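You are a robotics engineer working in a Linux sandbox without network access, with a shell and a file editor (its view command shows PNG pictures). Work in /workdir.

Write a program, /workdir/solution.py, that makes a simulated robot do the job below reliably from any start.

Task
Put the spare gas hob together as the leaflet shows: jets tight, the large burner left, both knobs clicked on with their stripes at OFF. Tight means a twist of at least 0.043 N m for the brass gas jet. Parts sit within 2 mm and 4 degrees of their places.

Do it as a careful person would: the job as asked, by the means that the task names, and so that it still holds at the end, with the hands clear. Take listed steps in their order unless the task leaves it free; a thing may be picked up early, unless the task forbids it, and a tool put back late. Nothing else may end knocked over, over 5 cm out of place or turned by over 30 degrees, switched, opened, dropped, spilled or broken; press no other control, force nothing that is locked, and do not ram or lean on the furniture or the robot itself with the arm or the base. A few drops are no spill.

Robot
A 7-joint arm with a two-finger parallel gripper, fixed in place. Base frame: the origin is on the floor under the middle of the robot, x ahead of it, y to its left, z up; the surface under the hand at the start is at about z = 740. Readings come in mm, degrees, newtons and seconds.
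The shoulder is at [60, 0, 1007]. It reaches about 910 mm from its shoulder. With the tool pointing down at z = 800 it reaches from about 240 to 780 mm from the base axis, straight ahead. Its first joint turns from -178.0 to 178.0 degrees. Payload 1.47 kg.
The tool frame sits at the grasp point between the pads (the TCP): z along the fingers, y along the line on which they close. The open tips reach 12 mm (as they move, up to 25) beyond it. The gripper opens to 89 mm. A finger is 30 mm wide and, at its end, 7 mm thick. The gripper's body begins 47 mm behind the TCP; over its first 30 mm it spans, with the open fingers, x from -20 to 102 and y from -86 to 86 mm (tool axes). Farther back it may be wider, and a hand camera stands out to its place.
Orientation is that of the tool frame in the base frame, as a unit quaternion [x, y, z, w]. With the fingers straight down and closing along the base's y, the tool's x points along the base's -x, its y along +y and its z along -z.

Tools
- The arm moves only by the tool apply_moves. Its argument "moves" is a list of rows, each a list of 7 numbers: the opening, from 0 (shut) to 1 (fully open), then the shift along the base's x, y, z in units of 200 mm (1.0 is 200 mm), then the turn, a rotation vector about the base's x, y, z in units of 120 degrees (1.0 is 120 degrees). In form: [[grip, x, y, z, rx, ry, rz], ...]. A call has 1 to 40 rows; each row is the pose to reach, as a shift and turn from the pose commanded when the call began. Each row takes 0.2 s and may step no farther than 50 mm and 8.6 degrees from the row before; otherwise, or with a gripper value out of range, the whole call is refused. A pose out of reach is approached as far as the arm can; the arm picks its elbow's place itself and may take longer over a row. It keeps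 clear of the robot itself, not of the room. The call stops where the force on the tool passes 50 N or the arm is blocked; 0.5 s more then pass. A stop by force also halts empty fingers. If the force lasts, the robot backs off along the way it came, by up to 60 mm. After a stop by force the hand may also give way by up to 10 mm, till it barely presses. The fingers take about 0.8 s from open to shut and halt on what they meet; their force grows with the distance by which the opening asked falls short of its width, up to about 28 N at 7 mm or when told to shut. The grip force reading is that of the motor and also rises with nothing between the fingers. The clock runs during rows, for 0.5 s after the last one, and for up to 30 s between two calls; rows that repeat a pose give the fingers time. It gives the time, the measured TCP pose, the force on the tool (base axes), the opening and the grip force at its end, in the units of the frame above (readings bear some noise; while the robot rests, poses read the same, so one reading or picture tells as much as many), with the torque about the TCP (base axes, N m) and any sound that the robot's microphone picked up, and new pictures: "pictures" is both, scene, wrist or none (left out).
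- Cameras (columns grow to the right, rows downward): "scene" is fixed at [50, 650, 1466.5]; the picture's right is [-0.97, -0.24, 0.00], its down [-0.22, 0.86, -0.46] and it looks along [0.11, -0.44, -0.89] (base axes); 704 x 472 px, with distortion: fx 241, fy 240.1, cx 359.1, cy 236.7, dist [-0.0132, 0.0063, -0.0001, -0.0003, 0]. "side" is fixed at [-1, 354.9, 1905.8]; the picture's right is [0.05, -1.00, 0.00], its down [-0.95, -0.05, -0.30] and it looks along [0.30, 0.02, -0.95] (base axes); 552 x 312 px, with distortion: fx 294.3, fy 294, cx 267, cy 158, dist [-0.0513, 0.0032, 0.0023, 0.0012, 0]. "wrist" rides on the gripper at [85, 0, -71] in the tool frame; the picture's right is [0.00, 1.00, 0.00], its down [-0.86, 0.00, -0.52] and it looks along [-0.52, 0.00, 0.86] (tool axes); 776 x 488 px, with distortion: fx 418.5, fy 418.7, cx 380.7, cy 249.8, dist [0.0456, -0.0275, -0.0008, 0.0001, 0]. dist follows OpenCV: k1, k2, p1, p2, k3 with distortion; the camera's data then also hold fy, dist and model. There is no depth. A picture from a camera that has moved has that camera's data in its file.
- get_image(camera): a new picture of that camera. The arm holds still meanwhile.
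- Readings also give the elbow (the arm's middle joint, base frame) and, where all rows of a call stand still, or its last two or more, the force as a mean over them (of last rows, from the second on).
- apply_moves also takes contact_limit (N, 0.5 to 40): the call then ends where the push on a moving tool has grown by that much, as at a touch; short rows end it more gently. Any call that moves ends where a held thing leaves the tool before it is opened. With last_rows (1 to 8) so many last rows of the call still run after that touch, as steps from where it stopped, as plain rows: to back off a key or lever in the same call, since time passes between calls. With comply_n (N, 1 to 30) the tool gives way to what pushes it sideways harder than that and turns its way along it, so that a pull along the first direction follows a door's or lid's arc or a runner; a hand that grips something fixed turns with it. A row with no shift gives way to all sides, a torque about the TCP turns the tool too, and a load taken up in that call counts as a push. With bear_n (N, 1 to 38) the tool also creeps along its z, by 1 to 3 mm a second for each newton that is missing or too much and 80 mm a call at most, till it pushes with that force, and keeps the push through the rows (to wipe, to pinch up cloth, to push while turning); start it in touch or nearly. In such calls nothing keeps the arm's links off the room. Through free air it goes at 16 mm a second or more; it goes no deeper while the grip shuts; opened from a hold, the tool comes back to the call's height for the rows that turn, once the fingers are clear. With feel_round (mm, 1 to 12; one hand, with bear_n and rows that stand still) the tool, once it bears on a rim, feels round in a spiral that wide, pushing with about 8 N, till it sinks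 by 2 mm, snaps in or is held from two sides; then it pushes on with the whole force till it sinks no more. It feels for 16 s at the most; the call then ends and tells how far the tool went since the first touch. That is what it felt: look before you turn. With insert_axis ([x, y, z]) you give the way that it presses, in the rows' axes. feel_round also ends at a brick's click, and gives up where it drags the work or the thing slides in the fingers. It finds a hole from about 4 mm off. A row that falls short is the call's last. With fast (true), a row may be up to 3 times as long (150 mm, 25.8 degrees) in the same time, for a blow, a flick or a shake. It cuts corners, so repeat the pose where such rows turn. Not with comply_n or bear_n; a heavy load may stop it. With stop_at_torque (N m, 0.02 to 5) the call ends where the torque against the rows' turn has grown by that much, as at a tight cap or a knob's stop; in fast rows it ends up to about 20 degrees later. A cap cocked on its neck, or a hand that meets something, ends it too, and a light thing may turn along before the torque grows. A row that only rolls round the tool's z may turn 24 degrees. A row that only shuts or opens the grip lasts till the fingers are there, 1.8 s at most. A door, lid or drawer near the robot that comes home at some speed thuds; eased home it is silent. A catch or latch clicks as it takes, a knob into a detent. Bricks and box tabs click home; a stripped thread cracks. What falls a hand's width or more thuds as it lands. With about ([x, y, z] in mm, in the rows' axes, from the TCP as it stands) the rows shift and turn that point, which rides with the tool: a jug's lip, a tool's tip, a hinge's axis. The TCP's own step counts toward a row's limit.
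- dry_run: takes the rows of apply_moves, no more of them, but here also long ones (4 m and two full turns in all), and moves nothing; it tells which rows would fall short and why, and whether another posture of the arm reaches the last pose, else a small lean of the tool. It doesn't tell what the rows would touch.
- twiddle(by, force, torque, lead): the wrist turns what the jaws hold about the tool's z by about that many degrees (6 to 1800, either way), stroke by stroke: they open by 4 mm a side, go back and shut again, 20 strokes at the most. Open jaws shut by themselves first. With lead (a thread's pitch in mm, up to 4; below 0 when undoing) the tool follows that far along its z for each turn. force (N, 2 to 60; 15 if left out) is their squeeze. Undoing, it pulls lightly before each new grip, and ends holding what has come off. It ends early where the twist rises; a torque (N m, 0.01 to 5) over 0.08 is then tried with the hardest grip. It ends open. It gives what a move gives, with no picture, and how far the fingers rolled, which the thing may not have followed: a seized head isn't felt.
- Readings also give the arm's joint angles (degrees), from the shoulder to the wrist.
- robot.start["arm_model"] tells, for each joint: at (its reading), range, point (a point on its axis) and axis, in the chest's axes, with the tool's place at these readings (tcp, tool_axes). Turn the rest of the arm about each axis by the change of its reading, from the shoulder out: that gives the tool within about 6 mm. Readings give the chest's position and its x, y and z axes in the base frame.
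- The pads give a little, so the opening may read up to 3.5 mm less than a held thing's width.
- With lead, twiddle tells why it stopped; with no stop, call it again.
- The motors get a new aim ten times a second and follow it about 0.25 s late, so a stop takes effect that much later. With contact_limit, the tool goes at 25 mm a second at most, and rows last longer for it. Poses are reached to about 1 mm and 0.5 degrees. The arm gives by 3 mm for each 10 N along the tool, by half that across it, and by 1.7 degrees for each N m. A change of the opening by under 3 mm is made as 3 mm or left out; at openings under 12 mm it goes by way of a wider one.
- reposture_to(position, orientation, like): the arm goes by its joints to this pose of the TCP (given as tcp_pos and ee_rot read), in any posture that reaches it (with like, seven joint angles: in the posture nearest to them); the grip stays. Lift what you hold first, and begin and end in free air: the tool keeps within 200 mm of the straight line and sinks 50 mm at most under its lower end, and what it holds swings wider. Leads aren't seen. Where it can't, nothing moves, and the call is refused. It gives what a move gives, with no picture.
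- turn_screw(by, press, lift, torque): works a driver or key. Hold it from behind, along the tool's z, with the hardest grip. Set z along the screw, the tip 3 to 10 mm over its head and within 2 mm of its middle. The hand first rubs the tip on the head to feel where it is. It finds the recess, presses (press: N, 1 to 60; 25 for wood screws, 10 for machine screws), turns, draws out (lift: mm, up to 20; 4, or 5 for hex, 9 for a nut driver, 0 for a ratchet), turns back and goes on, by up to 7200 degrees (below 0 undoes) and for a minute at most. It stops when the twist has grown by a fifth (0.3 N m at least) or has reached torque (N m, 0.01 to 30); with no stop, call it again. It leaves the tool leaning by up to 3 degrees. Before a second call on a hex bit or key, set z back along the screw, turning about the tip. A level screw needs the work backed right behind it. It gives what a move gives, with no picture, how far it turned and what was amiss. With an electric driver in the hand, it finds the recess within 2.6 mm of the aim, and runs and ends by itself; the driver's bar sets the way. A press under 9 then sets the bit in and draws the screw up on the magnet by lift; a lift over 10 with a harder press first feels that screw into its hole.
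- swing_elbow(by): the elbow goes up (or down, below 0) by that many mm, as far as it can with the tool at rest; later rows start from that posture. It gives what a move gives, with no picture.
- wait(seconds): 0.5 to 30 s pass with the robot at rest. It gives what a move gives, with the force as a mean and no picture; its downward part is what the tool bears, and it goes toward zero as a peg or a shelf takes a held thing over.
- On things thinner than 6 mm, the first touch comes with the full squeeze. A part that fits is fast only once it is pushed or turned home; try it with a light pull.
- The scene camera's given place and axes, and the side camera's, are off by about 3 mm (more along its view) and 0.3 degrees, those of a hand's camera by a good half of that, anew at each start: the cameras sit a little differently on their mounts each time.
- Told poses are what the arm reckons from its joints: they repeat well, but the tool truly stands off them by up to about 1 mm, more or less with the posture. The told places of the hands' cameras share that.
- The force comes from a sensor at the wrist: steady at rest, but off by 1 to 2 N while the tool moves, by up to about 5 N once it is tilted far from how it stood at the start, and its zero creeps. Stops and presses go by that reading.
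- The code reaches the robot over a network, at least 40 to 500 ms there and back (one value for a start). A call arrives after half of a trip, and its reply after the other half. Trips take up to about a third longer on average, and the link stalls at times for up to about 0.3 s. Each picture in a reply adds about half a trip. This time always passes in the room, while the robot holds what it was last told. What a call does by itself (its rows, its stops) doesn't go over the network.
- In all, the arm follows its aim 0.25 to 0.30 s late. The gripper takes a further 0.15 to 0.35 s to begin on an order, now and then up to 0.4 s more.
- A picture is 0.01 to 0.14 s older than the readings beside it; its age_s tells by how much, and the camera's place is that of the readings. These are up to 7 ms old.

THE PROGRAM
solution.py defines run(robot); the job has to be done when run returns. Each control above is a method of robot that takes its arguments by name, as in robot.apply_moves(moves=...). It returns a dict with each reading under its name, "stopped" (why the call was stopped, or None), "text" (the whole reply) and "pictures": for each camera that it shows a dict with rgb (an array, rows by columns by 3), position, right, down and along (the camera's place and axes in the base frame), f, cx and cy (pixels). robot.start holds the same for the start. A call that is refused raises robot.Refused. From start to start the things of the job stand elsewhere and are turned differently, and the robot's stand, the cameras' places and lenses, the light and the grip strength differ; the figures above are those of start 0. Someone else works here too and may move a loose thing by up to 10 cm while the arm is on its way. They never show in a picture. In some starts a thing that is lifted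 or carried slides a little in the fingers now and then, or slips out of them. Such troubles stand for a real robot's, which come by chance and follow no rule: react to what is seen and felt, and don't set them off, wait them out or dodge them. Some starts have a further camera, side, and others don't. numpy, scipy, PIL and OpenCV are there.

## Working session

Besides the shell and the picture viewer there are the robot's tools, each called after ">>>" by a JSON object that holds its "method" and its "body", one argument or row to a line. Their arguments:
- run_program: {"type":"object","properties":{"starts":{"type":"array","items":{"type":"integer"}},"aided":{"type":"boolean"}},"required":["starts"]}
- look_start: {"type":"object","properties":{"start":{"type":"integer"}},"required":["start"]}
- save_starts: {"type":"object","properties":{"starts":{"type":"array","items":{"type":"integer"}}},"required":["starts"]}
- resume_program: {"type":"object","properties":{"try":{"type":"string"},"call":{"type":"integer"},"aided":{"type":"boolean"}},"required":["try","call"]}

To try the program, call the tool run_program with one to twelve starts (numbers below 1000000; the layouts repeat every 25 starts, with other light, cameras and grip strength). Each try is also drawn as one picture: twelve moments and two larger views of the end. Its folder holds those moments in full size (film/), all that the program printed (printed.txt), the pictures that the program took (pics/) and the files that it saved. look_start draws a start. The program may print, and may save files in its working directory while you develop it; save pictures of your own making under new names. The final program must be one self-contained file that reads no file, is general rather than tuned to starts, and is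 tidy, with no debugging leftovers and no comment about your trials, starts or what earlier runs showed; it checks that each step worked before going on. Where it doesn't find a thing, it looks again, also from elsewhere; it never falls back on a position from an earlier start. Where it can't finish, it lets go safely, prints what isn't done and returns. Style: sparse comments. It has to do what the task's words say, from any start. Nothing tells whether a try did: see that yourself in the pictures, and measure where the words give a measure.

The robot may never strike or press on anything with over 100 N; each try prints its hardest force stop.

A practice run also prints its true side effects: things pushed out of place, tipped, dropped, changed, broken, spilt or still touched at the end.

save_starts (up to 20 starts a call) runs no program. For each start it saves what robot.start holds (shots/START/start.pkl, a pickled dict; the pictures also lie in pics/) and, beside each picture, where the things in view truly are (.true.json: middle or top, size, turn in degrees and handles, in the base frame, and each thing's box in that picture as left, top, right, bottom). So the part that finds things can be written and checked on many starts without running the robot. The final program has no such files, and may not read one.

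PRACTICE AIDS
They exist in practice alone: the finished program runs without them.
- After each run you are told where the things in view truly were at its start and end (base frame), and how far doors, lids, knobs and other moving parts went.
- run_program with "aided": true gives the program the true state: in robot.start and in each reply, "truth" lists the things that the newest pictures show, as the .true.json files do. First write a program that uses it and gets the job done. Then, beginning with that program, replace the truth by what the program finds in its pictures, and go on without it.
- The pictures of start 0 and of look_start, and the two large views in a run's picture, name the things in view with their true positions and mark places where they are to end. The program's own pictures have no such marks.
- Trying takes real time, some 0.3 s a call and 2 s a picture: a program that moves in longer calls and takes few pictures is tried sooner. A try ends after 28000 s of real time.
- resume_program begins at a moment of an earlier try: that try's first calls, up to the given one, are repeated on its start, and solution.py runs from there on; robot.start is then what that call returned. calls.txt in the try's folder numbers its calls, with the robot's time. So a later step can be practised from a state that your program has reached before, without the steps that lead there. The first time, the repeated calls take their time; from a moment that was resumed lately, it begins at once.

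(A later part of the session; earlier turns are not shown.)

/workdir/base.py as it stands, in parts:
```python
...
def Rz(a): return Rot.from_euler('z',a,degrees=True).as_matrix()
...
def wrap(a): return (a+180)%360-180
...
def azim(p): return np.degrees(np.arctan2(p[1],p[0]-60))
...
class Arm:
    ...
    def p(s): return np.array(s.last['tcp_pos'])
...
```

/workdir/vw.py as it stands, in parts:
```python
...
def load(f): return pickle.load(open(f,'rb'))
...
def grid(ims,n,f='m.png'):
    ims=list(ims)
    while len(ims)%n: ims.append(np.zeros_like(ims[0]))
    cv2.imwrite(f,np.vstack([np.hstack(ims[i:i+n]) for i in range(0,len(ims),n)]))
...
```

>>> {"method": "run_program", "body": {
  "starts": [0],
  "aided": true
}}

```text
start 0: the program ran to its end; ended at 23 s after 20 calls; force stops 0; side effects: none; picture: runs/008_start0/film.png
truly, at the start (base frame, mm): spare gas hob middle [446.0, 379.0, 770.0], turned -41.0 degrees; mixing tube middle [379.0, 59.0, 753.0], turned 15.0 degrees; steel drip ring middle [503.0, 19.0, 747.0], turned -51.0 degrees; large burner crown middle [747.0, -91.0, 749.0], turned -121.0 degrees; large burner cap middle [595.0, -91.0, 748.0], turned 120.0 degrees; iron pan support middle [729.0, 128.0, 768.0], turned 43.0 degrees; mixing tube middle [237.0, 305.0, 753.0], turned 19.0 degrees; steel drip ring middle [142.0, 535.0, 747.0], turned 25.0 degrees; small burner crown middle [-55.0, 605.0, 749.0], turned -161.0 degrees; small burner cap middle [84.0, 729.0, 748.0], turned 126.0 degrees; iron pan support middle [293.0, 674.0, 768.0], turned 26.0 degrees; brass gas jet middle [376.0, 163.0, 747.0], turned -146.0 degrees; black gas knob middle [419.0, 128.0, 753.0], turned -39.0 degrees; brass gas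 jet middle [333.0, 189.0, 747.0], turned 119.0 degrees; black gas knob middle [132.0, 337.0, 753.0], turned -11.0 degrees
truly, at the end (base frame, mm): spare gas hob middle [446.0, 379.0, 770.0], turned -41.0 degrees; mixing tube middle [379.0, 59.0, 753.0], turned 15.0 degrees; steel drip ring middle [503.0, 19.0, 747.0], turned -51.0 degrees; large burner crown middle [747.0, -91.0, 749.0], turned -121.0 degrees; large burner cap middle [595.0, -91.0, 748.0], turned 120.0 degrees; iron pan support middle [729.0, 128.0, 768.0], turned 43.0 degrees; mixing tube middle [237.0, 305.0, 753.0], turned 19.0 degrees; steel drip ring middle [142.0, 535.0, 747.0], turned 25.0 degrees; small burner crown middle [-55.0, 605.0, 749.0], turned -161.0 degrees; small burner cap middle [84.0, 729.0, 748.0], turned 126.0 degrees; iron pan support middle [293.0, 674.0, 768.0], turned 26.0 degrees; brass gas jet middle [376.0, 163.0, 747.0], turned -146.0 degrees; black gas knob middle [419.0, 128.0, 753.0], turned -39.0 degrees; brass gas jet middle [333.0, 189.0, 747.0], turned 119.0 degrees; black gas knob middle [132.0, 337.0, 753.0], turned -11.0 degrees; gas hob leaflet middle [713.0, 520.0, 873.0], turned -45.0 degrees
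jump like [ 55.  18.  -0. 117.  -0.  46.   5.] 0.0
t 3.9 p [351.7, 422.5, 839.6] e [-0.3  0.2 -0.4] re [-0.   0.1  0.1] F [0.0, 0.0, 0.0] M [0.0, 0.01, 0.0] w 88.8 0.0 q [54, 18, 1, 117, 0, 46, 5]
[0. 0. 0.] told [ 0.4 -0.1  0.5] px told [0.77 0.09] seen [0.01 0.  ] [54.5, 17.5, 0.9, 116.8]
[0.2 0.  0. ] told [ 0.4 -0.1  0.4] px told [0.76 0.13] seen [0.06 0.06] [54.5, 17.5, 0.9, 116.8]
[0.4 0.  0. ] told [ 0.4 -0.1  0.4] px told [0.76 0.17] seen [0.11 0.1 ] [54.5, 17.5, 0.9, 116.8]
[0.6 0.  0. ] told [1.4 0.1 0.1] px told [-2.16  3.92] seen [-2.4   3.14] [54.4, 17.7, 0.9, 116.6]
[0.8 0.  0. ] told [1.3 0.2 0.2] px told [-1.89  3.6 ] seen [-2.07  3.01] [54.4, 17.7, 0.9, 116.6]
[1. 0. 0.] told [1.3 0.1 0.2] px told [-1.89  3.65] seen [-2.08  3.01] [54.4, 17.7, 0.9, 116.6]
[1.2 0.  0. ] told [1.3 0.2 0.2] px told [-1.89  3.65] seen [-2.09  3.04] [54.4, 17.7, 0.9, 116.6]
[1.4 0.  0. ] told [1.3 0.2 0.2] px told [-1.93  3.64] seen [-2.03  3.06] [54.4, 17.7, 0.9, 116.6]
[1.6 0.  0. ] told [2.4 0.3 0.3] px told [-3.59  6.01] seen [-4.8   6.42] [54.3, 17.8, 0.8, 116.4]
[1.8 0.  0. ] told [2.3 0.4 0.3] px told [-3.08  6.08] seen [-4.3  6.3] [54.4, 17.8, 0.8, 116.4]
[2. 0. 0.] told [2.3 0.4 0.3] px told [-3.08  6.03] seen [-4.31  6.31] [54.4, 17.8, 0.8, 116.4]
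[1.7 0.  0. ] told [2.3 0.4 0.3] px told [-3.08  6.03] seen [-4.3  6.3] [54.4, 17.8, 0.8, 116.4]
[1.4 0.  0. ] told [2.3 0.4 0.3] px told [-3.08  6.03] seen [-4.31  6.32] [54.4, 17.8, 0.8, 116.4]
[1.1 0.  0. ] told [1.3 0.2 0.5] px told [-0.34  2.56] seen [-1.84  2.83] [54.4, 17.6, 0.9, 116.6]
[0.8 0.  0. ] told [1.3 0.1 0.4] px told [-0.56  2.84] seen [-2.07  2.98] [54.4, 17.7, 0.9, 116.6]
[0.5 0.  0. ] told [1.3 0.1 0.4] px told [-0.56  2.84] seen [-2.02  2.94] [54.4, 17.7, 0.9, 116.6]
[0.2 0.  0. ] told [ 0.  -0.2  0.3] px told [1.63 0.19] seen [ 0.38 -0.15] [54.4, 17.5, 0.9, 116.8]
[-0.1  0.   0. ] told [ 0.  -0.2  0.2] px told [1.18 0.12] seen [ 0.02 -0.15] [54.4, 17.5, 0.9, 116.8]
[-0.4  0.   0. ] told [ 0.  -0.2  0.2] px told [1.41 0.46] seen [ 0.1  -0.08] [54.4, 17.5, 0.9, 116.8]
```

```bash
cd /workdir
cat > lay2.py <<'E'
import json,glob,pickle,numpy as np
from base import *
def things(i):
    th={}
    for f in glob.glob(f'shots/{i}/pics/*.true.json'):
        for t in json.load(open(f))['things']: th[(t['name'],tuple(t['centre']))]=t
    return list(th.values())
if __name__=='__main__':
  allp={}
  for i in range(16):
    T=things(i); hob=[t for t in T if t['name']=='spare gas hob'][0]
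    H=Rz(hob['yaw']); c=np.array(hob['centre'])+H@[-11.2,30.9,0]
    r=lambda p: round(np.hypot(p[0]-60,p[1]))
    print(i,'studs',r(c+H@[-88,0,0]),r(c+H@[88,0,0]),'relaz',round(wrap(azim(c)-hob['yaw']-90)),' '.join(f"{t['name'].split()[-1][:3]}{r(t['centre'])}" for t in sorted(T,key=lambda t:t['name']) if t is not hob and (r(t['centre'])>690 or r(t['centre'])<340)))
    for t in T:
        allp.setdefault(t['name'],[]).append(H.T@(np.array(t['centre'])-c))
  for k,v in allp.items(): v=np.array(v); print(k,len(v),v.min(0).round()[:2],v.max(0).round()[:2],'absx',abs(v[:,0]).min().round())
E
python3 lay2.py; python3 -c "
from lay2 import *
print([t for t in things(6) if t['name'] not in [u['name'] for u in things(0)]])"
```

```text
0 studs 573 583 relaz -3 jet332 sup713 cro693 tub324 cap729
1 studs 604 588 relaz 5 sup726 sup743
2 studs 662 668 relaz -2 sup796 cap800
3 studs 711 699 relaz 4 sup810 cap697 cro828 cap704 cro746
4 studs 662 643 relaz 6 sup844 cap775 cro720
5 studs 665 678 relaz -4 sup801 sup694 cro764
6 studs 672 669 relaz 1 lea898 sup743 sup838 cro732
7 studs 641 646 relaz -2 cap787
8 studs 617 602 relaz 5 sup790 sup724 cap783
9 studs 655 613 relaz 14 sup745 sup778 cro749
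10 studs 613 603 relaz 3 jet324 sup740 sup741 cro790 tub693
11 studs 636 594 relaz 14 kno330 sup753 sup843 cap706 cro714
12 studs 657 641 relaz 5 sup780 sup812 cro745
13 studs 632 627 relaz 2 sup733 sup852 cro824
14 studs 654 645 relaz 3 sup745 sup704 cro782
15 studs 684 640 relaz 15 sup708 sup862 cap742 cro783
spare gas hob 16 [ 11. -31.] [ 11. -31.] absx 11.0
mixing tube 32 [-441. -321.] [278.  35.] absx 3.0
steel drip ring 32 [-335. -286.] [349. -97.] absx 244.0
large burner crown 16 [ 252. -256.] [547.  39.] absx 252.0
large burner cap 16 [ 331. -288.] [568. -21.] absx 331.0
iron pan support 32 [-411.  -90.] [402. 137.] absx 281.0
small burner crown 16 [-545. -222.] [-238.    5.] absx 238.0
small burner cap 16 [-544. -310.] [-242.   -4.] absx 242.0
brass gas jet 32 [-171. -306.] [ 178. -184.] absx 9.0
black gas knob 32 [-232. -269.] [ 243. -193.] absx 4.0
gas hob leaflet 1 [ 46. 233.] [ 46. 233.] absx 46.0
[{'name': 'gas hob leaflet', 'centre': [718.0, 611.0, 873.0], 'size': [420.0, 193.0, 265.0], 'yaw': -40.0, 'tilt': 0, 'foot_top_z': [740.0, 1005.0], 'box': [178, 45, 350, 247]}]
```

```bash
cd /workdir
cat > base.py <<'E'
import numpy as np, cv2, pickle
from scipy.spatial.transform import Rotation as Rot, Slerp
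def Rz(a): return Rot.from_euler('z',a,degrees=True).as_matrix()
def Ry(a): return Rot.from_euler('y',a,degrees=True).as_matrix()
def Rx(a): return Rot.from_euler('x',a,degrees=True).as_matrix()
def wrap(a): return (a+180)%360-180
def tool(yaw,pitch=0.): return Rz(yaw)@Ry(-pitch)@np.diag([1.,-1,-1])
def heading(R): return np.degrees(np.arctan2(R[0,1],-R[1,1]))
CAM=np.array([85,0,-71.]); CAMDIR=np.array([-.518,0,.8555])
SH=np.array([60.,0,1007]); Z=np.array([0,0,1.])
def azim(p): return np.degrees(np.arctan2(p[1],p[0]-60))
def radius(p): return np.hypot(p[1],p[0]-60)
def rotvec(R): return Rot.from_matrix(R).as_rotvec(degrees=True)
def unvec(v): return Rot.from_rotvec(v,degrees=True).as_matrix()
def tip(w): return np.interp(w,[0,13,25,36,53,71,89],[24.1,24.9,24.9,24.3,22.2,18.4,12])
class Kin:
    def __init__(s,start):
        m=start['arm_model']; s.q0=np.array(m['at']); s.rng=np.array(m['range'])
        c=np.array(start['chest position']); s.pt=np.array(m['point'])+c; s.ax=np.array(m['axis']); s.ax/=np.linalg.norm(s.ax,axis=1)[:,None]
        s.p0=np.array(start['tcp_pos']); s.R0=Rot.from_quat(start['ee_rot']).as_matrix()
    def fk(s,q):
        R=np.eye(3); t=np.zeros(3); A=[];P=[]
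        for i in range(7):
            A.append(R@s.ax[i]); P.append(R@s.pt[i]+t)
            Ri=cv2.Rodrigues(s.ax[i]*np.radians(q[i]-s.q0[i]))[0]
            t=t+R@(s.pt[i]-Ri@s.pt[i]); R=R@Ri
        return R@s.p0+t,R@s.R0,np.array(A),np.array(P)
    def ik(s,p,R,q=None):
        if q is None:
            az=azim(p); q=np.array([az,20,0,90,0,70,wrap(az-heading(R))])
        q=np.array(q,float)
        for it in range(80):
            pp,RR,A,P=s.fk(q)
            e=np.r_[(p-pp)/300,cv2.Rodrigues(R@RR.T)[0].ravel()]
            J=np.vstack([np.cross(A,pp-P).T/300,A.T])
            Ji=J.T@np.linalg.inv(J@J.T+1e-4*np.eye(6))
            n=np.zeros(7); n[2]=-np.radians(q[2])*.3
            d=Ji@e+(n-Ji@(J@n))*(it<60)
            d*=min(1,.3/max(1e-9,abs(d).max()))
            q=np.clip(q+np.degrees(d),s.rng[:,0]+2,s.rng[:,1]-2); q[3]=min(q[3],178)
            if abs(d).max()<1e-4: break
        return q,np.linalg.norm(e)*300
class Arm:
    def __init__(s,robot):
        s.r=robot; s.last=robot.start; s.g=min(1,s.last['width']/89)
        if s.last['grasp_force']>10: s.g=0
        if 'arm_model' in s.last: s.k=Kin(robot.start)
        s.sync()
    @property
    def mp(s): return np.array(s.last['tcp_pos'])
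    @property
    def mR(s): return Rot.from_quat(s.last['ee_rot']).as_matrix()
    def sync(s): s.p,s.R,s.n=s.mp,s.mR,1
    def send(s,poses,g=None,say=False,free=True,**kw):
        g=s.g if g is None else g
        rows=[[float(x) for x in (g,*((p-s.p)/200),*(rotvec(R@s.R.T)/120))] for p,R in poses]
        p0=s.p; s.last=s.r.apply_moves(moves=rows,**kw); s.g=g
        s.p,s.R=poses[-1]; d=s.p-p0
        if s.last['stopped'] and 'contact_limit' in kw and np.linalg.norm(d)>0:
            d/=np.linalg.norm(d); s.p=p0+d*((s.mp-p0)@d)
        elif s.last['stopped'] or 'out of reach' in s.last['text'] or 'bear_n' in kw or 'comply_n' in kw: s.sync()
        elif free and np.linalg.norm(d)>1:
            s.n+=1; k=max(.2,1/s.n); s.p=s.p+k*(s.mp-s.p); s.R=unvec(k*rotvec(s.mR@s.R.T))@s.R
        if say or s.last['stopped'] or 'out of reach' in s.last['text']: s.say()
        return s.last
    def go(s,p=None,R=None,step=45,hold=0,**kw):
        p=s.p if p is None else np.array(p,float); R=s.R if R is None else R
        rv=rotvec(R@s.R.T); n=int(max(1,np.ceil(np.linalg.norm(p-s.p)/step),np.ceil(np.linalg.norm(rv)/8)))
        poses=[(s.p+(p-s.p)*k/n,unvec(rv*k/n)@s.R) for k in range(1,n+1)]
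        return s.send(poses+poses[-1:]*hold,**kw)
    def arc(s,p,R,**kw):
        f=lambda p,R: np.array([azim(p),radius(p),p[2],wrap(heading(R)-azim(p))])
        a,b=f(s.p,s.R),f(p,R); Ta=Rz(-heading(s.R))@s.R; rv=rotvec(Rz(-heading(R))@R@Ta.T); d=b-a
        n=int(max(1,np.ceil(np.linalg.norm([np.radians(d[0])*max(a[1],b[1]),d[1],d[2]])/45),np.ceil(np.hypot(d[0]+d[3],np.linalg.norm(rv))/8)))
        P=[]
        for k in range(1,n+1):
            c=a+d*k/n; P.append((Rz(c[0])@[c[1],0,c[2]]+[60,0,0],Rz(c[0]+c[3])@unvec(rv*k/n)@Ta))
        while len(P)>20: s.send(P[:18],g=kw.get('g')); P=P[18:]
        return s.send(P,**kw)
    def grip(s,w,**kw): return s.send([(s.p,s.R)],g=min(1,w/89),**kw)
    def down(s,d,lim=2,step=1.5): 
        r=s.go(s.p-Z*d,step=step,contact_limit=lim)
        if not r['stopped']: s.say()
        return r
    def jump(s,p,R):
        q,e=s.k.ik(p,R)
        s.last=s.r.reposture_to(position=[float(x) for x in p],orientation=[float(x) for x in Rot.from_matrix(R).as_quat()],like=[float(x) for x in q])
        s.sync()
    def say(s,tag=''):
        l=s.last
        known=('time','tcp_pos','ee_rot','force:','moment','width','grasp_force','joint angles','elbow','chest','joints allow','mean force')
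        ex=[t.replace('the force on the tool changed by as much as was asked; the commanded pose now lies on the row\'s line, as far along as the tool got','TOUCH') for t in l['text'].split('\n') if not t.startswith(known)]
        print(tag,'t',l['time'],'p',l['tcp_pos'],'e',(s.mp-s.p).round(1),'F',l['force'],'M',l['moment'],'w',l['width'],l['grasp_force'],'q',np.round(l['joint angles']).astype(int).tolist(),*ex)
    def snap(s,name,cam='wrist'):
        r=s.r.get_image(camera=cam); im=r['pictures'][cam]; s.T=r.get('truth',[])
        pickle.dump(dict(im=im,p=s.mp,R=s.mR,cp=s.p,cR=s.R,w=s.last['width'],T=s.T),open(name+'.pkl','wb'))
        return im
    def truth(s,name,near):
        T=sorted([t for t in s.T if name in t['name']],key=lambda t:np.linalg.norm(np.array(t['centre'][:2])-near[:2]))
        if T: print('TRUTH',name,T[0]['centre'],T[0]['yaw'],T[0]['tilt'],T[0]['foot_top_z'])
        return T[0] if T else None
def cam_at(target,R,dist,up=0):
    return np.array(target)-R@(Ry(up)@CAMDIR)*dist-R@CAM
HY=-41.12; HC=np.array([446,379,790.])+Rz(-41)@[-11.22,30.88,0]
W=lambda *v: HC+Rz(HY)@np.array(v,float)
E
cat > e1.py <<'E'
def stand(a,p,bore,tag):
    a.arc(p+Z*110,tool(bore),g=.3); a.go([*p[:2],766]); a.grip(0,say=True)
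    a.go(a.p+Z*100)
    hd=HY+180; s=W(0,-100,0)
    a.arc(s+Z*70,tool(hd)); a.go(s+Z*31); a.down(9)
    a.grip(26); a.go(a.p+Z*40)
    R=tool(hd,25); a.go(cam_at(s,R,140),R); a.snap(tag+'0')
    a.truth('jet',s); p=s+Z*7
    R=tool(hd,70); u=Rz(hd)@[1,0,0]
    tcp=s-u*3.0-R@[-15,0,24.9]
    a.go(tcp+Z*40,R); a.go(tcp+Z*5); a.down(9); a.go(a.p+Z*1)
    a.grip(0,say=True); a.snap(tag+'1')
    off=a.R.T@(p-a.p); print('off',off)
    a.go(a.p+Z*40); R=tool(hd,-20); a.go(s+Z*30-R@off,R); a.snap(tag+'2'); a.truth('jet',s)
    a.go(s+Z*14-R@off,R); a.down(9)
    a.grip(26); a.go(a.p+Z*40)
    R=tool(HY+90,25); a.arc(cam_at(s,R,140),R); a.snap(tag+'3')
    return np.array(a.truth('jet',s)['centre'])
def run(robot):
    a=Arm(robot)
    a.jump(np.array([376,163,900.]),tool(34))
    p=stand(a,np.array([376,163,747.]),34,'a')
    R=tool(HY+90); a.go(p+Z*50,R); a.go([*p[:2],790+25+5],R); a.grip(0,say=True); a.snap('a4')
    a.go(a.p+Z*25); st=W(-88,0,0); a.go(st+Z*50); a.go(st+Z*42,R); a.snap('a5'); a.truth('jet',st)
    a.down(12); a.snap('a6'); a.truth('jet',st)
E
cat base.py e1.py > solution.py
```

```text
(no output)
```

>>> {"method": "run_program", "body": {
  "starts": [0],
  "aided": true
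}}

```text
start 0: the program ran to its end; ended at 47 s after 37 calls; force stops 0; side effects: hob jet large is still touched; picture: runs/009_start0/film.png
truly, at the start (base frame, mm): spare gas hob middle [446.0, 379.0, 770.0], turned -41.0 degrees; mixing tube middle [379.0, 59.0, 753.0], turned 15.0 degrees; steel drip ring middle [503.0, 19.0, 747.0], turned -51.0 degrees; large burner crown middle [747.0, -91.0, 749.0], turned -121.0 degrees; large burner cap middle [595.0, -91.0, 748.0], turned 120.0 degrees; iron pan support middle [729.0, 128.0, 768.0], turned 43.0 degrees; mixing tube middle [237.0, 305.0, 753.0], turned 19.0 degrees; steel drip ring middle [142.0, 535.0, 747.0], turned 25.0 degrees; small burner crown middle [-55.0, 605.0, 749.0], turned -161.0 degrees; small burner cap middle [84.0, 729.0, 748.0], turned 126.0 degrees; iron pan support middle [293.0, 674.0, 768.0], turned 26.0 degrees; brass gas jet middle [376.0, 163.0, 747.0], turned -146.0 degrees; black gas knob middle [419.0, 128.0, 753.0], turned -39.0 degrees; brass gas jet middle [333.0, 189.0, 747.0], turned 119.0 degrees; black gas knob middle [132.0, 337.0, 753.0], turned -11.0 degrees
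truly, at the end (base frame, mm): spare gas hob middle [446.0, 379.0, 770.0], turned -41.0 degrees; mixing tube middle [379.0, 59.0, 753.0], turned 15.0 degrees; steel drip ring middle [503.0, 19.0, 747.0], turned -51.0 degrees; large burner crown middle [747.0, -91.0, 749.0], turned -121.0 degrees; large burner cap middle [595.0, -91.0, 748.0], turned 120.0 degrees; iron pan support middle [729.0, 128.0, 768.0], turned 43.0 degrees; mixing tube middle [237.0, 305.0, 753.0], turned 19.0 degrees; steel drip ring middle [142.0, 535.0, 747.0], turned 25.0 degrees; small burner crown middle [-55.0, 605.0, 749.0], turned -161.0 degrees; small burner cap middle [84.0, 729.0, 748.0], turned 126.0 degrees; iron pan support middle [293.0, 674.0, 768.0], turned 26.0 degrees; brass gas jet middle [392.0, 467.0, 805.0], turned 129.0 degrees; black gas knob middle [419.0, 128.0, 753.0], turned -39.0 degrees; brass gas jet middle [333.0, 189.0, 747.0], turned 119.0 degrees; black gas knob middle [132.0, 337.0, 753.0], turned -11.0 degrees; gas hob leaflet middle [713.0, 520.0, 873.0], turned -45.0 degrees
 t 7.7 p [376.0, 162.1, 766.1] e [-0.  -0.6  0.1] F [-0.3, 0.2, -0.5] M [-0.04, -0.05, 0.0] w 14.0 27.6 q [26, 4, 1, 153, 0, 24, -7]
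 t 14.7 p [392.3, 334.3, 815.9] e [0.3 0.  0. ] F [0.1, 0.4, 0.1] M [-0.08, 0.03, 0.0] w 14.0 27.8 q [36, 14, 9, 128, -3, 39, -91] stopped in row 6: TOUCH
TRUTH jet [393.0, 336.0, 797.0] 49.0 90 [789.0, 805.0]
 t 22.7 p [408.9, 320.0, 813.4] e [ 0.8 -0.3  0. ] F [-0.5, 0.3, 0.1] M [-0.02, -0.03, -0.02] w 26.0 0.1 q [5, 44, 16, 101, 46, 85, -145] stopped in row 5: TOUCH
 t 24.9 p [408.8, 320.2, 814.4] e [ 0.7 -0.1  0. ] F [-0.8, 0.2, -0.1] M [0.02, -0.01, -0.04] w 14.0 28.1 q [5, 44, 16, 101, 46, 85, -145]
off [-9.08972291e+00  5.40706930e-03  2.59540127e+01]
TRUTH jet [393.0, 334.0, 819.0] 131.0 2 [810.0, 829.0]
 t 31.1 p [379.3, 346.0, 821.0] e [0.5 0.2 0. ] F [0.3, 0.4, 0.0] M [-0.08, 0.05, -0.03] w 14.0 28.3 q [44, 15, 10, 125, -32, 47, -61] stopped in row 5: TOUCH
TRUTH jet [393.0, 334.0, 799.0] 130.0 0 [790.0, 808.0]
 t 40.1 p [393.0, 333.4, 819.6] e [-0.1 -0.5 -0.4] F [-0.2, 0.1, -0.2] M [0.0, -0.04, 0.0] w 13.6 27.3 q [36, 13, 9, 127, -4, 40, -1]
TRUTH jet [392.0, 468.0, 812.0] 129.0 0 [803.0, 821.0]
 t 46.5 p [392.1, 467.1, 825.1] e [ 0.5 -0.4  0. ] F [-0.2, 0.4, -0.3] M [-0.04, -0.03, 0.0] w 13.6 27.9 q [46, 29, 10, 102, -6, 49, 10] stopped in row 7: TOUCH
TRUTH jet [392.0, 467.0, 805.0] 129.0 0 [796.0, 814.0]
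```

```bash
cd /workdir; cat > e1.py <<'E'
def run(robot):
    a=Arm(robot); st=W(-88,0,0)
    for i in range(3):
        a.last=robot.twiddle(by=720,force=15,torque=.07,lead=1.0); a.sync(); a.say(); a.snap(f'b{i}'); a.truth('jet',st)
    print(a.last.keys())
E
cat base.py e1.py > solution.py;  python3 -c "
from vw import *
d='runs/009_start0/'
grid([load(f'{d}a{n}.pkl')['im']['rgb'][150:488,210:550,::-1] for n in range(7)],4,'m.png')
"
```

```text
(no output)
```

>>> {"method": "resume_program", "body": {
  "try": "009_start0",
  "call": 36,
  "aided": true
}}

```text
start 0: the program ran to its end; ended at 71 s after 6 calls; force stops 0; side effects: none; picture: runs/010_start0/film.png
truly, at the start (base frame, mm): spare gas hob middle [446.0, 379.0, 770.0], turned -41.0 degrees; mixing tube middle [379.0, 59.0, 753.0], turned 15.0 degrees; steel drip ring middle [503.0, 19.0, 747.0], turned -51.0 degrees; large burner crown middle [747.0, -91.0, 749.0], turned -121.0 degrees; large burner cap middle [595.0, -91.0, 748.0], turned 120.0 degrees; iron pan support middle [729.0, 128.0, 768.0], turned 43.0 degrees; mixing tube middle [237.0, 305.0, 753.0], turned 19.0 degrees; steel drip ring middle [142.0, 535.0, 747.0], turned 25.0 degrees; small burner crown middle [-55.0, 605.0, 749.0], turned -161.0 degrees; small burner cap middle [84.0, 729.0, 748.0], turned 126.0 degrees; iron pan support middle [293.0, 674.0, 768.0], turned 26.0 degrees; brass gas jet middle [376.0, 163.0, 747.0], turned -146.0 degrees; black gas knob middle [419.0, 128.0, 753.0], turned -39.0 degrees; brass gas jet middle [333.0, 189.0, 747.0], turned 119.0 degrees; black gas knob middle [132.0, 337.0, 753.0], turned -11.0 degrees
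truly, at the end (base frame, mm): spare gas hob middle [446.0, 379.0, 770.0], turned -41.0 degrees; mixing tube middle [379.0, 59.0, 753.0], turned 15.0 degrees; steel drip ring middle [503.0, 19.0, 747.0], turned -51.0 degrees; large burner crown middle [747.0, -91.0, 749.0], turned -121.0 degrees; large burner cap middle [595.0, -91.0, 748.0], turned 120.0 degrees; iron pan support middle [729.0, 128.0, 768.0], turned 43.0 degrees; mixing tube middle [237.0, 305.0, 753.0], turned 19.0 degrees; steel drip ring middle [142.0, 535.0, 747.0], turned 25.0 degrees; small burner crown middle [-55.0, 605.0, 749.0], turned -161.0 degrees; small burner cap middle [84.0, 729.0, 748.0], turned 126.0 degrees; iron pan support middle [293.0, 674.0, 768.0], turned 26.0 degrees; brass gas jet middle [361.0, 444.0, 797.0], turned -99.0 degrees; black gas knob middle [419.0, 128.0, 753.0], turned -39.0 degrees; brass gas jet middle [333.0, 189.0, 747.0], turned 119.0 degrees; black gas knob middle [132.0, 337.0, 753.0], turned -11.0 degrees; gas hob leaflet middle [713.0, 520.0, 873.0], turned -45.0 degrees
 t 66.4 p [392.8, 468.4, 826.6] e [0. 0. 0.] F [-0.2, 0.2, 0.0] M [-0.03, -0.03, 0.0] w 0.0 22.4 q [44, 29, 11, 102, -6, 49, 10] fingers rolled: 180.0 strokes: 2 stopped: the grip shut on nothing
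TRUTH jet [361.0, 444.0, 797.0] -99.0 90 [787.0, 807.0]
 t 68.6 p [392.8, 468.4, 826.6] e [0. 0. 0.] F [0.0, 0.3, -0.2] M [-0.03, -0.01, 0.0] w 0.0 22.5 q [44, 29, 11, 102, -6, 49, 10] fingers rolled: 0.0 strokes: 0 stopped: the jaws are shut, and hold nothing
TRUTH jet [361.0, 444.0, 797.0] -99.0 90 [787.0, 807.0]
 t 70.8 p [392.8, 468.4, 826.6] e [0. 0. 0.] F [-0.4, 0.1, -0.1] M [0.0, -0.06, 0.0] w 0.0 22.4 q [44, 29, 11, 102, -6, 49, 10] fingers rolled: 0.0 strokes: 0 stopped: the jaws are shut, and hold nothing
TRUTH jet [361.0, 444.0, 797.0] -99.0 90 [787.0, 807.0]
dict_keys(['stopped', 'text', 'time', 'tcp_pos', 'ee_rot', 'force', 'mean force', 'moment', 'width', 'grasp_force', 'joint angles', 'elbow', 'chest position', 'chest axes', 'fingers rolled', 'strokes', 'truth', 'pictures'])
```

View /workdir/m.png

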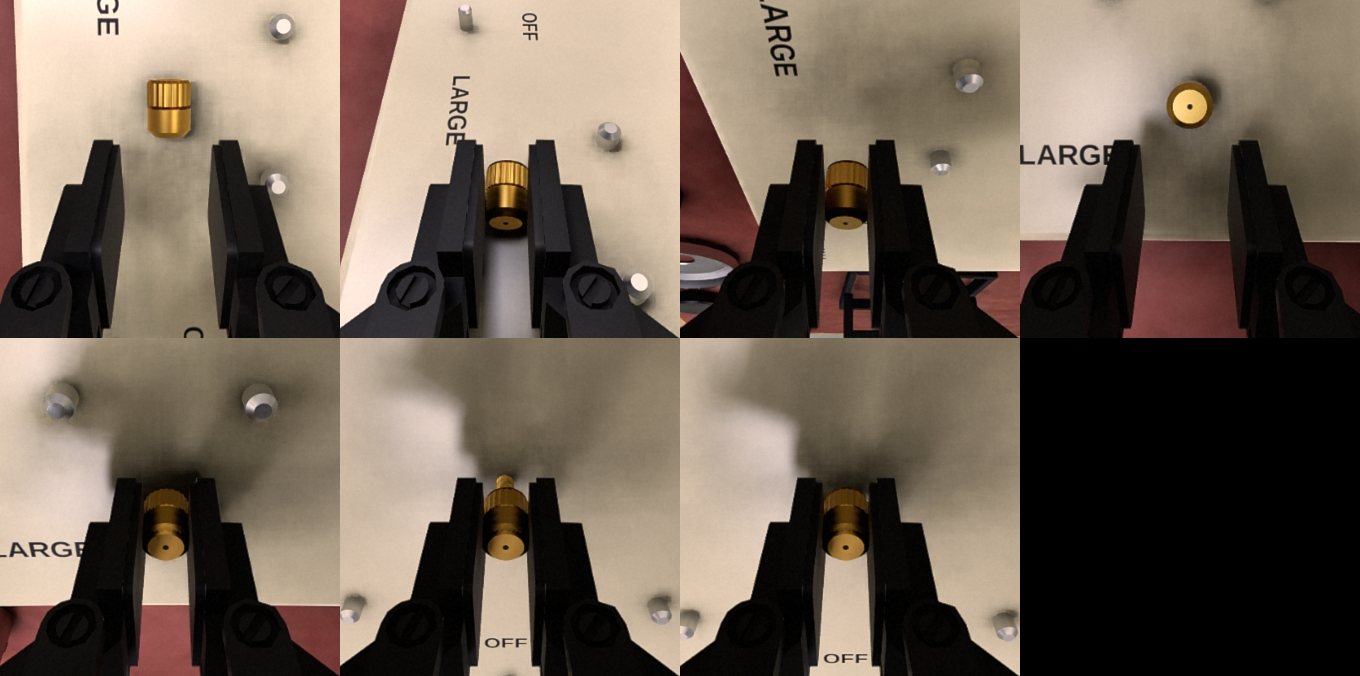

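```bash
cd /workdir; cat > e1.py <<'E'
def run(robot):
    a=Arm(robot); st=W(-88,0,0)
    a.send([(a.p,a.R)]*8,bear_n=4,say=True); a.snap('b'); a.truth('jet',st)
    for d in (60,60,-60,-60,-60,-60):
        a.send([(a.p,Rz(d*k/5)@a.R) for k in range(1,6)],bear_n=4,say=True)
    a.snap('b0'); a.truth('jet',st)
    a.go(a.p+Z*4,step=1,contact_limit=3,say=True); a.snap('b1'); a.truth('jet',st)
E
cat base.py e1.py > solution.py
```

```text
(no output)
```

>>> {"method": "resume_program", "body": {
  "try": "009_start0",
  "call": 36,
  "aided": true
}}

```text
start 0: the program ran to its end; ended at 60 s after 11 calls; force stops 0; side effects: hob jet large is still touched; picture: runs/011_start0/film.png
truly, at the start (base frame, mm): spare gas hob middle [446.0, 379.0, 770.0], turned -41.0 degrees; mixing tube middle [379.0, 59.0, 753.0], turned 15.0 degrees; steel drip ring middle [503.0, 19.0, 747.0], turned -51.0 degrees; large burner crown middle [747.0, -91.0, 749.0], turned -121.0 degrees; large burner cap middle [595.0, -91.0, 748.0], turned 120.0 degrees; iron pan support middle [729.0, 128.0, 768.0], turned 43.0 degrees; mixing tube middle [237.0, 305.0, 753.0], turned 19.0 degrees; steel drip ring middle [142.0, 535.0, 747.0], turned 25.0 degrees; small burner crown middle [-55.0, 605.0, 749.0], turned -161.0 degrees; small burner cap middle [84.0, 729.0, 748.0], turned 126.0 degrees; iron pan support middle [293.0, 674.0, 768.0], turned 26.0 degrees; brass gas jet middle [376.0, 163.0, 747.0], turned -146.0 degrees; black gas knob middle [419.0, 128.0, 753.0], turned -39.0 degrees; brass gas jet middle [333.0, 189.0, 747.0], turned 119.0 degrees; black gas knob middle [132.0, 337.0, 753.0], turned -11.0 degrees
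truly, at the end (base frame, mm): spare gas hob middle [446.0, 380.0, 770.0], turned -41.0 degrees; mixing tube middle [379.0, 59.0, 753.0], turned 15.0 degrees; steel drip ring middle [503.0, 19.0, 747.0], turned -51.0 degrees; large burner crown middle [747.0, -91.0, 749.0], turned -121.0 degrees; large burner cap middle [595.0, -91.0, 748.0], turned 120.0 degrees; iron pan support middle [729.0, 128.0, 768.0], turned 43.0 degrees; mixing tube middle [237.0, 305.0, 753.0], turned 19.0 degrees; steel drip ring middle [142.0, 535.0, 747.0], turned 25.0 degrees; small burner crown middle [-55.0, 605.0, 749.0], turned -161.0 degrees; small burner cap middle [84.0, 729.0, 748.0], turned 126.0 degrees; iron pan support middle [293.0, 674.0, 768.0], turned 26.0 degrees; brass gas jet middle [391.0, 467.0, 801.0], turned -18.0 degrees; black gas knob middle [419.0, 128.0, 753.0], turned -39.0 degrees; brass gas jet middle [333.0, 189.0, 747.0], turned 119.0 degrees; black gas knob middle [132.0, 337.0, 753.0], turned -11.0 degrees; gas hob leaflet middle [713.0, 520.0, 873.0], turned -45.0 degrees
 t 48.7 p [391.9, 467.7, 825.2] e [0. 0. 0.] F [-1.5, -1.3, 3.0] M [-0.11, 0.0, 0.0] w 13.6 27.8 q [46, 29, 10, 102, -6, 49, 10]
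TRUTH jet [392.0, 468.0, 805.0] 129.0 0 [796.0, 814.0]
 t 50.4 p [390.9, 467.9, 824.5] e [0. 0. 0.] F [-1.6, -3.0, 4.1] M [-0.05, 0.0, -0.01] w 13.6 28.0 q [37, 31, 21, 102, -14, 50, -45]
 t 52.0 p [391.9, 467.3, 822.5] e [0. 0. 0.] F [-1.9, -3.2, 2.8] M [-0.09, -0.04, -0.13] w 14.0 28.0 q [27, 34, 32, 101, -22, 52, -100]
 t 53.6 p [391.5, 466.8, 822.3] e [0. 0. 0.] F [-3.3, -4.7, 3.4] M [-0.05, -0.07, 0.01] w 14.0 27.9 q [36, 31, 21, 102, -14, 50, -45]
 t 55.2 p [390.9, 466.9, 822.1] e [0. 0. 0.] F [-2.6, -3.8, 3.1] M [-0.09, 0.09, 0.01] w 14.0 27.8 q [45, 30, 11, 102, -7, 49, 10]
 t 56.8 p [390.8, 467.3, 821.9] e [0. 0. 0.] F [-3.0, -2.9, 4.4] M [-0.03, 0.05, 0.0] w 14.0 27.2 q [54, 29, 0, 102, 0, 49, 66]
 t 58.4 p [390.8, 467.7, 821.5] e [0. 0. 0.] F [-3.7, -2.7, 4.4] M [-0.08, -0.08, 0.0] w 14.0 28.3 q [64, 30, -10, 102, 7, 49, 121]
TRUTH jet [391.0, 467.0, 801.0] -18.0 0 [792.0, 810.0]
 t 60.1 p [390.8, 467.7, 821.5] e [0. 0. 0.] F [-1.4, 0.0, -0.7] M [-0.05, -0.07, 0.01] w 14.0 28.1 q [64, 30, -10, 102, 7, 49, 122] stopped in row 4: TOUCH
TRUTH jet [391.0, 467.0, 801.0] -18.0 0 [792.0, 810.0]
```

```bash
cd /workdir; cat > e1.py <<'E'
def run(robot):
    a=Arm(robot); st=W(-88,0,0)
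    a.send([(a.p,a.R)]*3,bear_n=4,feel_round=2,say=True); a.snap('b'); a.truth('jet',st)
    for d in (-60,-60):
        a.send([(a.p,Rz(d*k/5)@a.R) for k in range(1,6)],bear_n=3,say=True)
    a.snap('b0'); a.truth('jet',st)
    a.go(a.p+Z*4,step=1,contact_limit=3,say=True)
    a.grip(22,say=True); a.go(R=Rz(120)@a.R); a.snap('b1'); a.truth('jet',st)
    for i in range(2):
        a.last=robot.twiddle(by=900,force=15,torque=.07,lead=1.0); a.sync(); a.say(); a.snap(f'b{i+2}'); a.truth('jet',st)
E
cat base.py e1.py > solution.py
```

```text
(no output)
```

>>> {"method": "resume_program", "body": {
  "try": "009_start0",
  "call": 36,
  "aided": true
}}

```text
start 0: the program ran to its end; ended at 138 s after 13 calls; force stops 0; side effects: none; picture: runs/012_start0/film.png
truly, at the start (base frame, mm): spare gas hob middle [446.0, 379.0, 770.0], turned -41.0 degrees; mixing tube middle [379.0, 59.0, 753.0], turned 15.0 degrees; steel drip ring middle [503.0, 19.0, 747.0], turned -51.0 degrees; large burner crown middle [747.0, -91.0, 749.0], turned -121.0 degrees; large burner cap middle [595.0, -91.0, 748.0], turned 120.0 degrees; iron pan support middle [729.0, 128.0, 768.0], turned 43.0 degrees; mixing tube middle [237.0, 305.0, 753.0], turned 19.0 degrees; steel drip ring middle [142.0, 535.0, 747.0], turned 25.0 degrees; small burner crown middle [-55.0, 605.0, 749.0], turned -161.0 degrees; small burner cap middle [84.0, 729.0, 748.0], turned 126.0 degrees; iron pan support middle [293.0, 674.0, 768.0], turned 26.0 degrees; brass gas jet middle [376.0, 163.0, 747.0], turned -146.0 degrees; black gas knob middle [419.0, 128.0, 753.0], turned -39.0 degrees; brass gas jet middle [333.0, 189.0, 747.0], turned 119.0 degrees; black gas knob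 middle [132.0, 337.0, 753.0], turned -11.0 degrees
truly, at the end (base frame, mm): spare gas hob middle [446.0, 379.0, 770.0], turned -41.0 degrees; mixing tube middle [379.0, 59.0, 753.0], turned 15.0 degrees; steel drip ring middle [503.0, 19.0, 747.0], turned -51.0 degrees; large burner crown middle [747.0, -91.0, 749.0], turned -121.0 degrees; large burner cap middle [595.0, -91.0, 748.0], turned 120.0 degrees; iron pan support middle [729.0, 128.0, 768.0], turned 43.0 degrees; mixing tube middle [237.0, 305.0, 753.0], turned 19.0 degrees; steel drip ring middle [142.0, 535.0, 747.0], turned 25.0 degrees; small burner crown middle [-55.0, 605.0, 749.0], turned -161.0 degrees; small burner cap middle [84.0, 729.0, 748.0], turned 126.0 degrees; iron pan support middle [293.0, 674.0, 768.0], turned 26.0 degrees; brass gas jet middle [391.0, 467.0, 799.0], turned 130.0 degrees; black gas knob middle [419.0, 128.0, 753.0], turned -39.0 degrees; brass gas jet middle [333.0, 189.0, 747.0], turned 119.0 degrees; black gas knob middle [132.0, 337.0, 753.0], turned -11.0 degrees; gas hob leaflet middle [713.0, 520.0, 873.0], turned -45.0 degrees
 t 54.3 p [390.6, 466.6, 822.3] e [0. 0. 0.] F [-0.4, 1.0, 1.0] M [0.03, -0.05, 0.01] w 13.6 28.0 q [46, 29, 10, 103, -6, 48, 10] the tool went since the first touch: [-1.4, -1.0, -2.8] stopped in row 3: it sank and bears again, or is held from two sides; the commanded pose is now the measured one
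TRUTH jet [391.0, 467.0, 802.0] 128.0 0 [793.0, 811.0]
 t 56.0 p [390.3, 467.4, 822.3] e [0. 0. 0.] F [-1.7, -0.5, 3.8] M [-0.12, -0.02, 0.01] w 13.6 27.9 q [56, 29, -1, 103, 0, 48, 66]
 t 57.6 p [390.7, 467.7, 822.1] e [0. 0. 0.] F [-0.2, 2.3, 3.2] M [-0.03, 0.03, 0.0] w 13.6 27.6 q [65, 30, -11, 102, 7, 49, 122]
TRUTH jet [391.0, 467.0, 802.0] 8.0 0 [793.0, 811.0]
 t 58.8 p [390.7, 467.7, 822.1] e [0. 0. 0.] F [0.5, 2.1, 0.1] M [-0.04, 0.05, -0.01] w 13.6 28.2 q [65, 30, -11, 102, 7, 49, 122] stopped in row 3: TOUCH
 t 60.5 p [390.5, 467.0, 822.2] e [-0.2 -0.7  0.1] F [-0.2, 0.3, 0.0] M [-0.04, -0.03, 0.0] w 22.0 0.0 q [65, 30, -11, 102, 7, 49, 122]
TRUTH jet [391.0, 467.0, 802.0] 8.0 0 [793.0, 811.0]
 t 115.7 p [390.7, 467.1, 820.2] e [0. 0. 0.] F [-0.3, 0.3, -0.6] M [-0.03, -0.05, 0.0] w 22.0 0.1 q [78, 32, -27, 103, 17, 49, 176] fingers rolled: 900.0 strokes: 6
TRUTH jet [391.0, 467.0, 799.0] -167.0 0 [790.0, 808.0]
 t 138.2 p [390.8, 467.0, 820.0] e [0. 0. 0.] F [-0.7, 0.5, -0.3] M [-0.07, -0.11, 0.01] w 22.0 0.1 q [48, 29, 8, 103, -6, 47, 16] fingers rolled: 41.0 strokes: 2 stopped: the twist at the wrist rose to the torque asked for
TRUTH jet [391.0, 467.0, 799.0] 130.0 0 [790.0, 808.0]
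```

```bash
cd /workdir
cp runs/009_start0/solution.py e_stand.py
cat > e1.py <<'E'
def run(robot):
    a=Arm(robot); st=W(-88,0,0)
    a.last=robot.wait(seconds=1); a.say()
    a.grip(0,say=False)
    for i in range(22):
        r=a.send([(a.p,Rz(-(2 if i<8 else 5))@a.R)]*3); 
        print(i,round(heading(a.mR),1),r['moment'][2],end=' | ')
        if 'sound' in r['text'] or 'crack' in r['text']: a.say()
        if i%3==0: a.snap('b'); print([t['yaw'] for t in a.T if 'jet' in t['name']])
E
cat base.py e1.py > solution.py
```

```text
(no output)
```

>>> {"method": "resume_program", "body": {
  "try": "012_start0",
  "call": 48,
  "aided": true
}}

```text
start 0: the program ran to its end; ended at 168 s after 32 calls; force stops 0; side effects: hob jet large is still touched; picture: runs/013_start0/film.png
truly, at the start (base frame, mm): spare gas hob middle [446.0, 379.0, 770.0], turned -41.0 degrees; mixing tube middle [379.0, 59.0, 753.0], turned 15.0 degrees; steel drip ring middle [503.0, 19.0, 747.0], turned -51.0 degrees; large burner crown middle [747.0, -91.0, 749.0], turned -121.0 degrees; large burner cap middle [595.0, -91.0, 748.0], turned 120.0 degrees; iron pan support middle [729.0, 128.0, 768.0], turned 43.0 degrees; mixing tube middle [237.0, 305.0, 753.0], turned 19.0 degrees; steel drip ring middle [142.0, 535.0, 747.0], turned 25.0 degrees; small burner crown middle [-55.0, 605.0, 749.0], turned -161.0 degrees; small burner cap middle [84.0, 729.0, 748.0], turned 126.0 degrees; iron pan support middle [293.0, 674.0, 768.0], turned 26.0 degrees; brass gas jet middle [376.0, 163.0, 747.0], turned -146.0 degrees; black gas knob middle [419.0, 128.0, 753.0], turned -39.0 degrees; brass gas jet middle [333.0, 189.0, 747.0], turned 119.0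 degrees; black gas knob middle [132.0, 337.0, 753.0], turned -11.0 degrees
truly, at the end (base frame, mm): spare gas hob middle [446.0, 379.0, 770.0], turned -41.0 degrees; mixing tube middle [379.0, 59.0, 753.0], turned 15.0 degrees; steel drip ring middle [503.0, 19.0, 747.0], turned -51.0 degrees; large burner crown middle [747.0, -91.0, 749.0], turned -121.0 degrees; large burner cap middle [595.0, -91.0, 748.0], turned 120.0 degrees; iron pan support middle [729.0, 128.0, 768.0], turned 43.0 degrees; mixing tube middle [237.0, 305.0, 753.0], turned 19.0 degrees; steel drip ring middle [142.0, 535.0, 747.0], turned 25.0 degrees; small burner crown middle [-55.0, 605.0, 749.0], turned -161.0 degrees; small burner cap middle [84.0, 729.0, 748.0], turned 126.0 degrees; iron pan support middle [293.0, 674.0, 768.0], turned 26.0 degrees; brass gas jet middle [391.0, 467.0, 799.0], turned 129.0 degrees; black gas knob middle [419.0, 128.0, 753.0], turned -39.0 degrees; brass gas jet middle [333.0, 189.0, 747.0], turned 119.0 degrees; black gas knob middle [132.0, 337.0, 753.0], turned -11.0 degrees; gas hob leaflet middle [713.0, 520.0, 873.0], turned -45.0 degrees
 t 139.8 p [391.0, 466.9, 820.1] e [0. 0. 0.] F [-0.5, 0.6, -0.4] M [-0.08, -0.08, 0.01] w 22.0 0.2 q [48, 29, 8, 103, -6, 47, 16]
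0 40.9 0.12 | [129.0, 119.0]
1 38.9 0.11 | 2 36.9 0.1 | 3 34.9 0.07 | [129.0, 119.0]
4 33.0 0.07 | 5 31.0 0.06 | 6 29.0 0.07 | [129.0, 119.0]
7 26.8 0.06 | 8 21.9 0.05 | 9 16.9 0.04 | [129.0, 119.0]
10 11.9 0.15 | 11 7.1 0.13 | 12 2.2 0.15 | [129.0, 119.0]
13 -3.0 0.12 | 14 -8.1 0.07 | 15 -13.0 0.05 | [129.0, 119.0]
16 -18.2 0.04 | 17 -23.3 0.05 | 18 -27.9 0.04 | [129.0, 119.0]
19 -33.1 0.14 | 20 -38.1 0.13 | 21 -43.1 0.12 | [129.0, 119.0]
```

```bash
cd /workdir
cat > e1.py <<'E'
def look(a,name,p,tag,yaw=None,d=150):
    p=np.array(p,float); yaw=azim(p) if yaw is None else yaw
    R=tool(yaw,25); a.arc(cam_at(p,R,d)*[1,1,0]+Z*max(880,cam_at(p,R,d)[2]),R); a.go(cam_at(p,R,d)); a.snap(tag); t=a.truth(name,p)
    return np.array(t['centre']),t['yaw']
def put(a,name,st,off,z0,dz,R,tag,feel=3):
    a.go(a.p*[1,1,0]+Z*890); a.arc((st+off)*[1,1,0]+Z*890,R); a.go(st+off+Z*(z0+4)); a.snap(tag+'h'); a.truth(name,st)
    r=a.down(4+dz+3,2); a.snap(tag+'t'); a.truth(name,st)
    if a.p[2]>st[2]+off[2]+z0-dz+1.5:
        a.send([(a.p,a.R)]*3,bear_n=4,feel_round=feel,say=True); a.down(dz+3,2); a.snap(tag+'u'); a.truth(name,st)
def run(robot):
    a=Arm(robot); st=np.array([390.7,467.2,790])
    a.go(a.p+Z*70,g=.5)
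    p,_=look(a,'tube',[237,305,766],'tube'); R=tool(azim(p))
    a.go([*p[:2],820],R); a.go([*p[:2],740+25+8]); a.grip(0,say=True); a.snap('tubeg')
    put(a,'tube',st,Z*33,18,18,tool(azim(st)),'tube'); a.grip(36); a.go(a.p+Z*60); look(a,'tube',st+Z*26,'tubee')
    p,_=look(a,'ring',[142,535,750],'ring',d=220); R=tool(azim(p)); q=p+R[:,1]*54.5
    a.go([*q[:2],820],R,g=14/89); a.go([*q[:2],785]); a.down(20); a.go(a.p+Z*1.5); a.grip(0,say=True); a.snap('ringg'); h=a.p[2]-740
    R=tool(azim(st)); put(a,'ring',st,R[:,1]*54.5+Z*h,26,26,R,'ring'); a.grip(14); a.go(a.p+Z*60); look(a,'ring',st+Z*10,'ringe',d=220)
    a.grip(75)
    p,_=look(a,'large burner crown',[747,-91,758],'crown',d=170); R=tool(azim(p))
    a.go([*p[:2],820],R); a.go([*p[:2],740+21.5+3]); a.grip(0,say=True); a.snap('crowng')
    put(a,'large burner crown',st,Z*24.5,26,8,tool(azim(st)),'crown'); a.grip(68); a.go(a.p+Z*60); look(a,'large burner crown',st+Z*38,'crowne')
    a.grip(75)
    p,_=look(a,'large burner cap',[595,-91,755],'cap',d=170); R=tool(azim(p))
    a.go([*p[:2],820],R); a.go([*p[:2],740+21+7]); a.grip(0,say=True); a.snap('capg')
    put(a,'large burner cap',st,Z*28,40,10,tool(azim(st)),'cap'); a.grip(70); a.go(a.p+Z*60); look(a,'large burner cap',st+Z*44,'cape')
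E
cat base.py e1.py > solution.py
```

```text
(no output)
```

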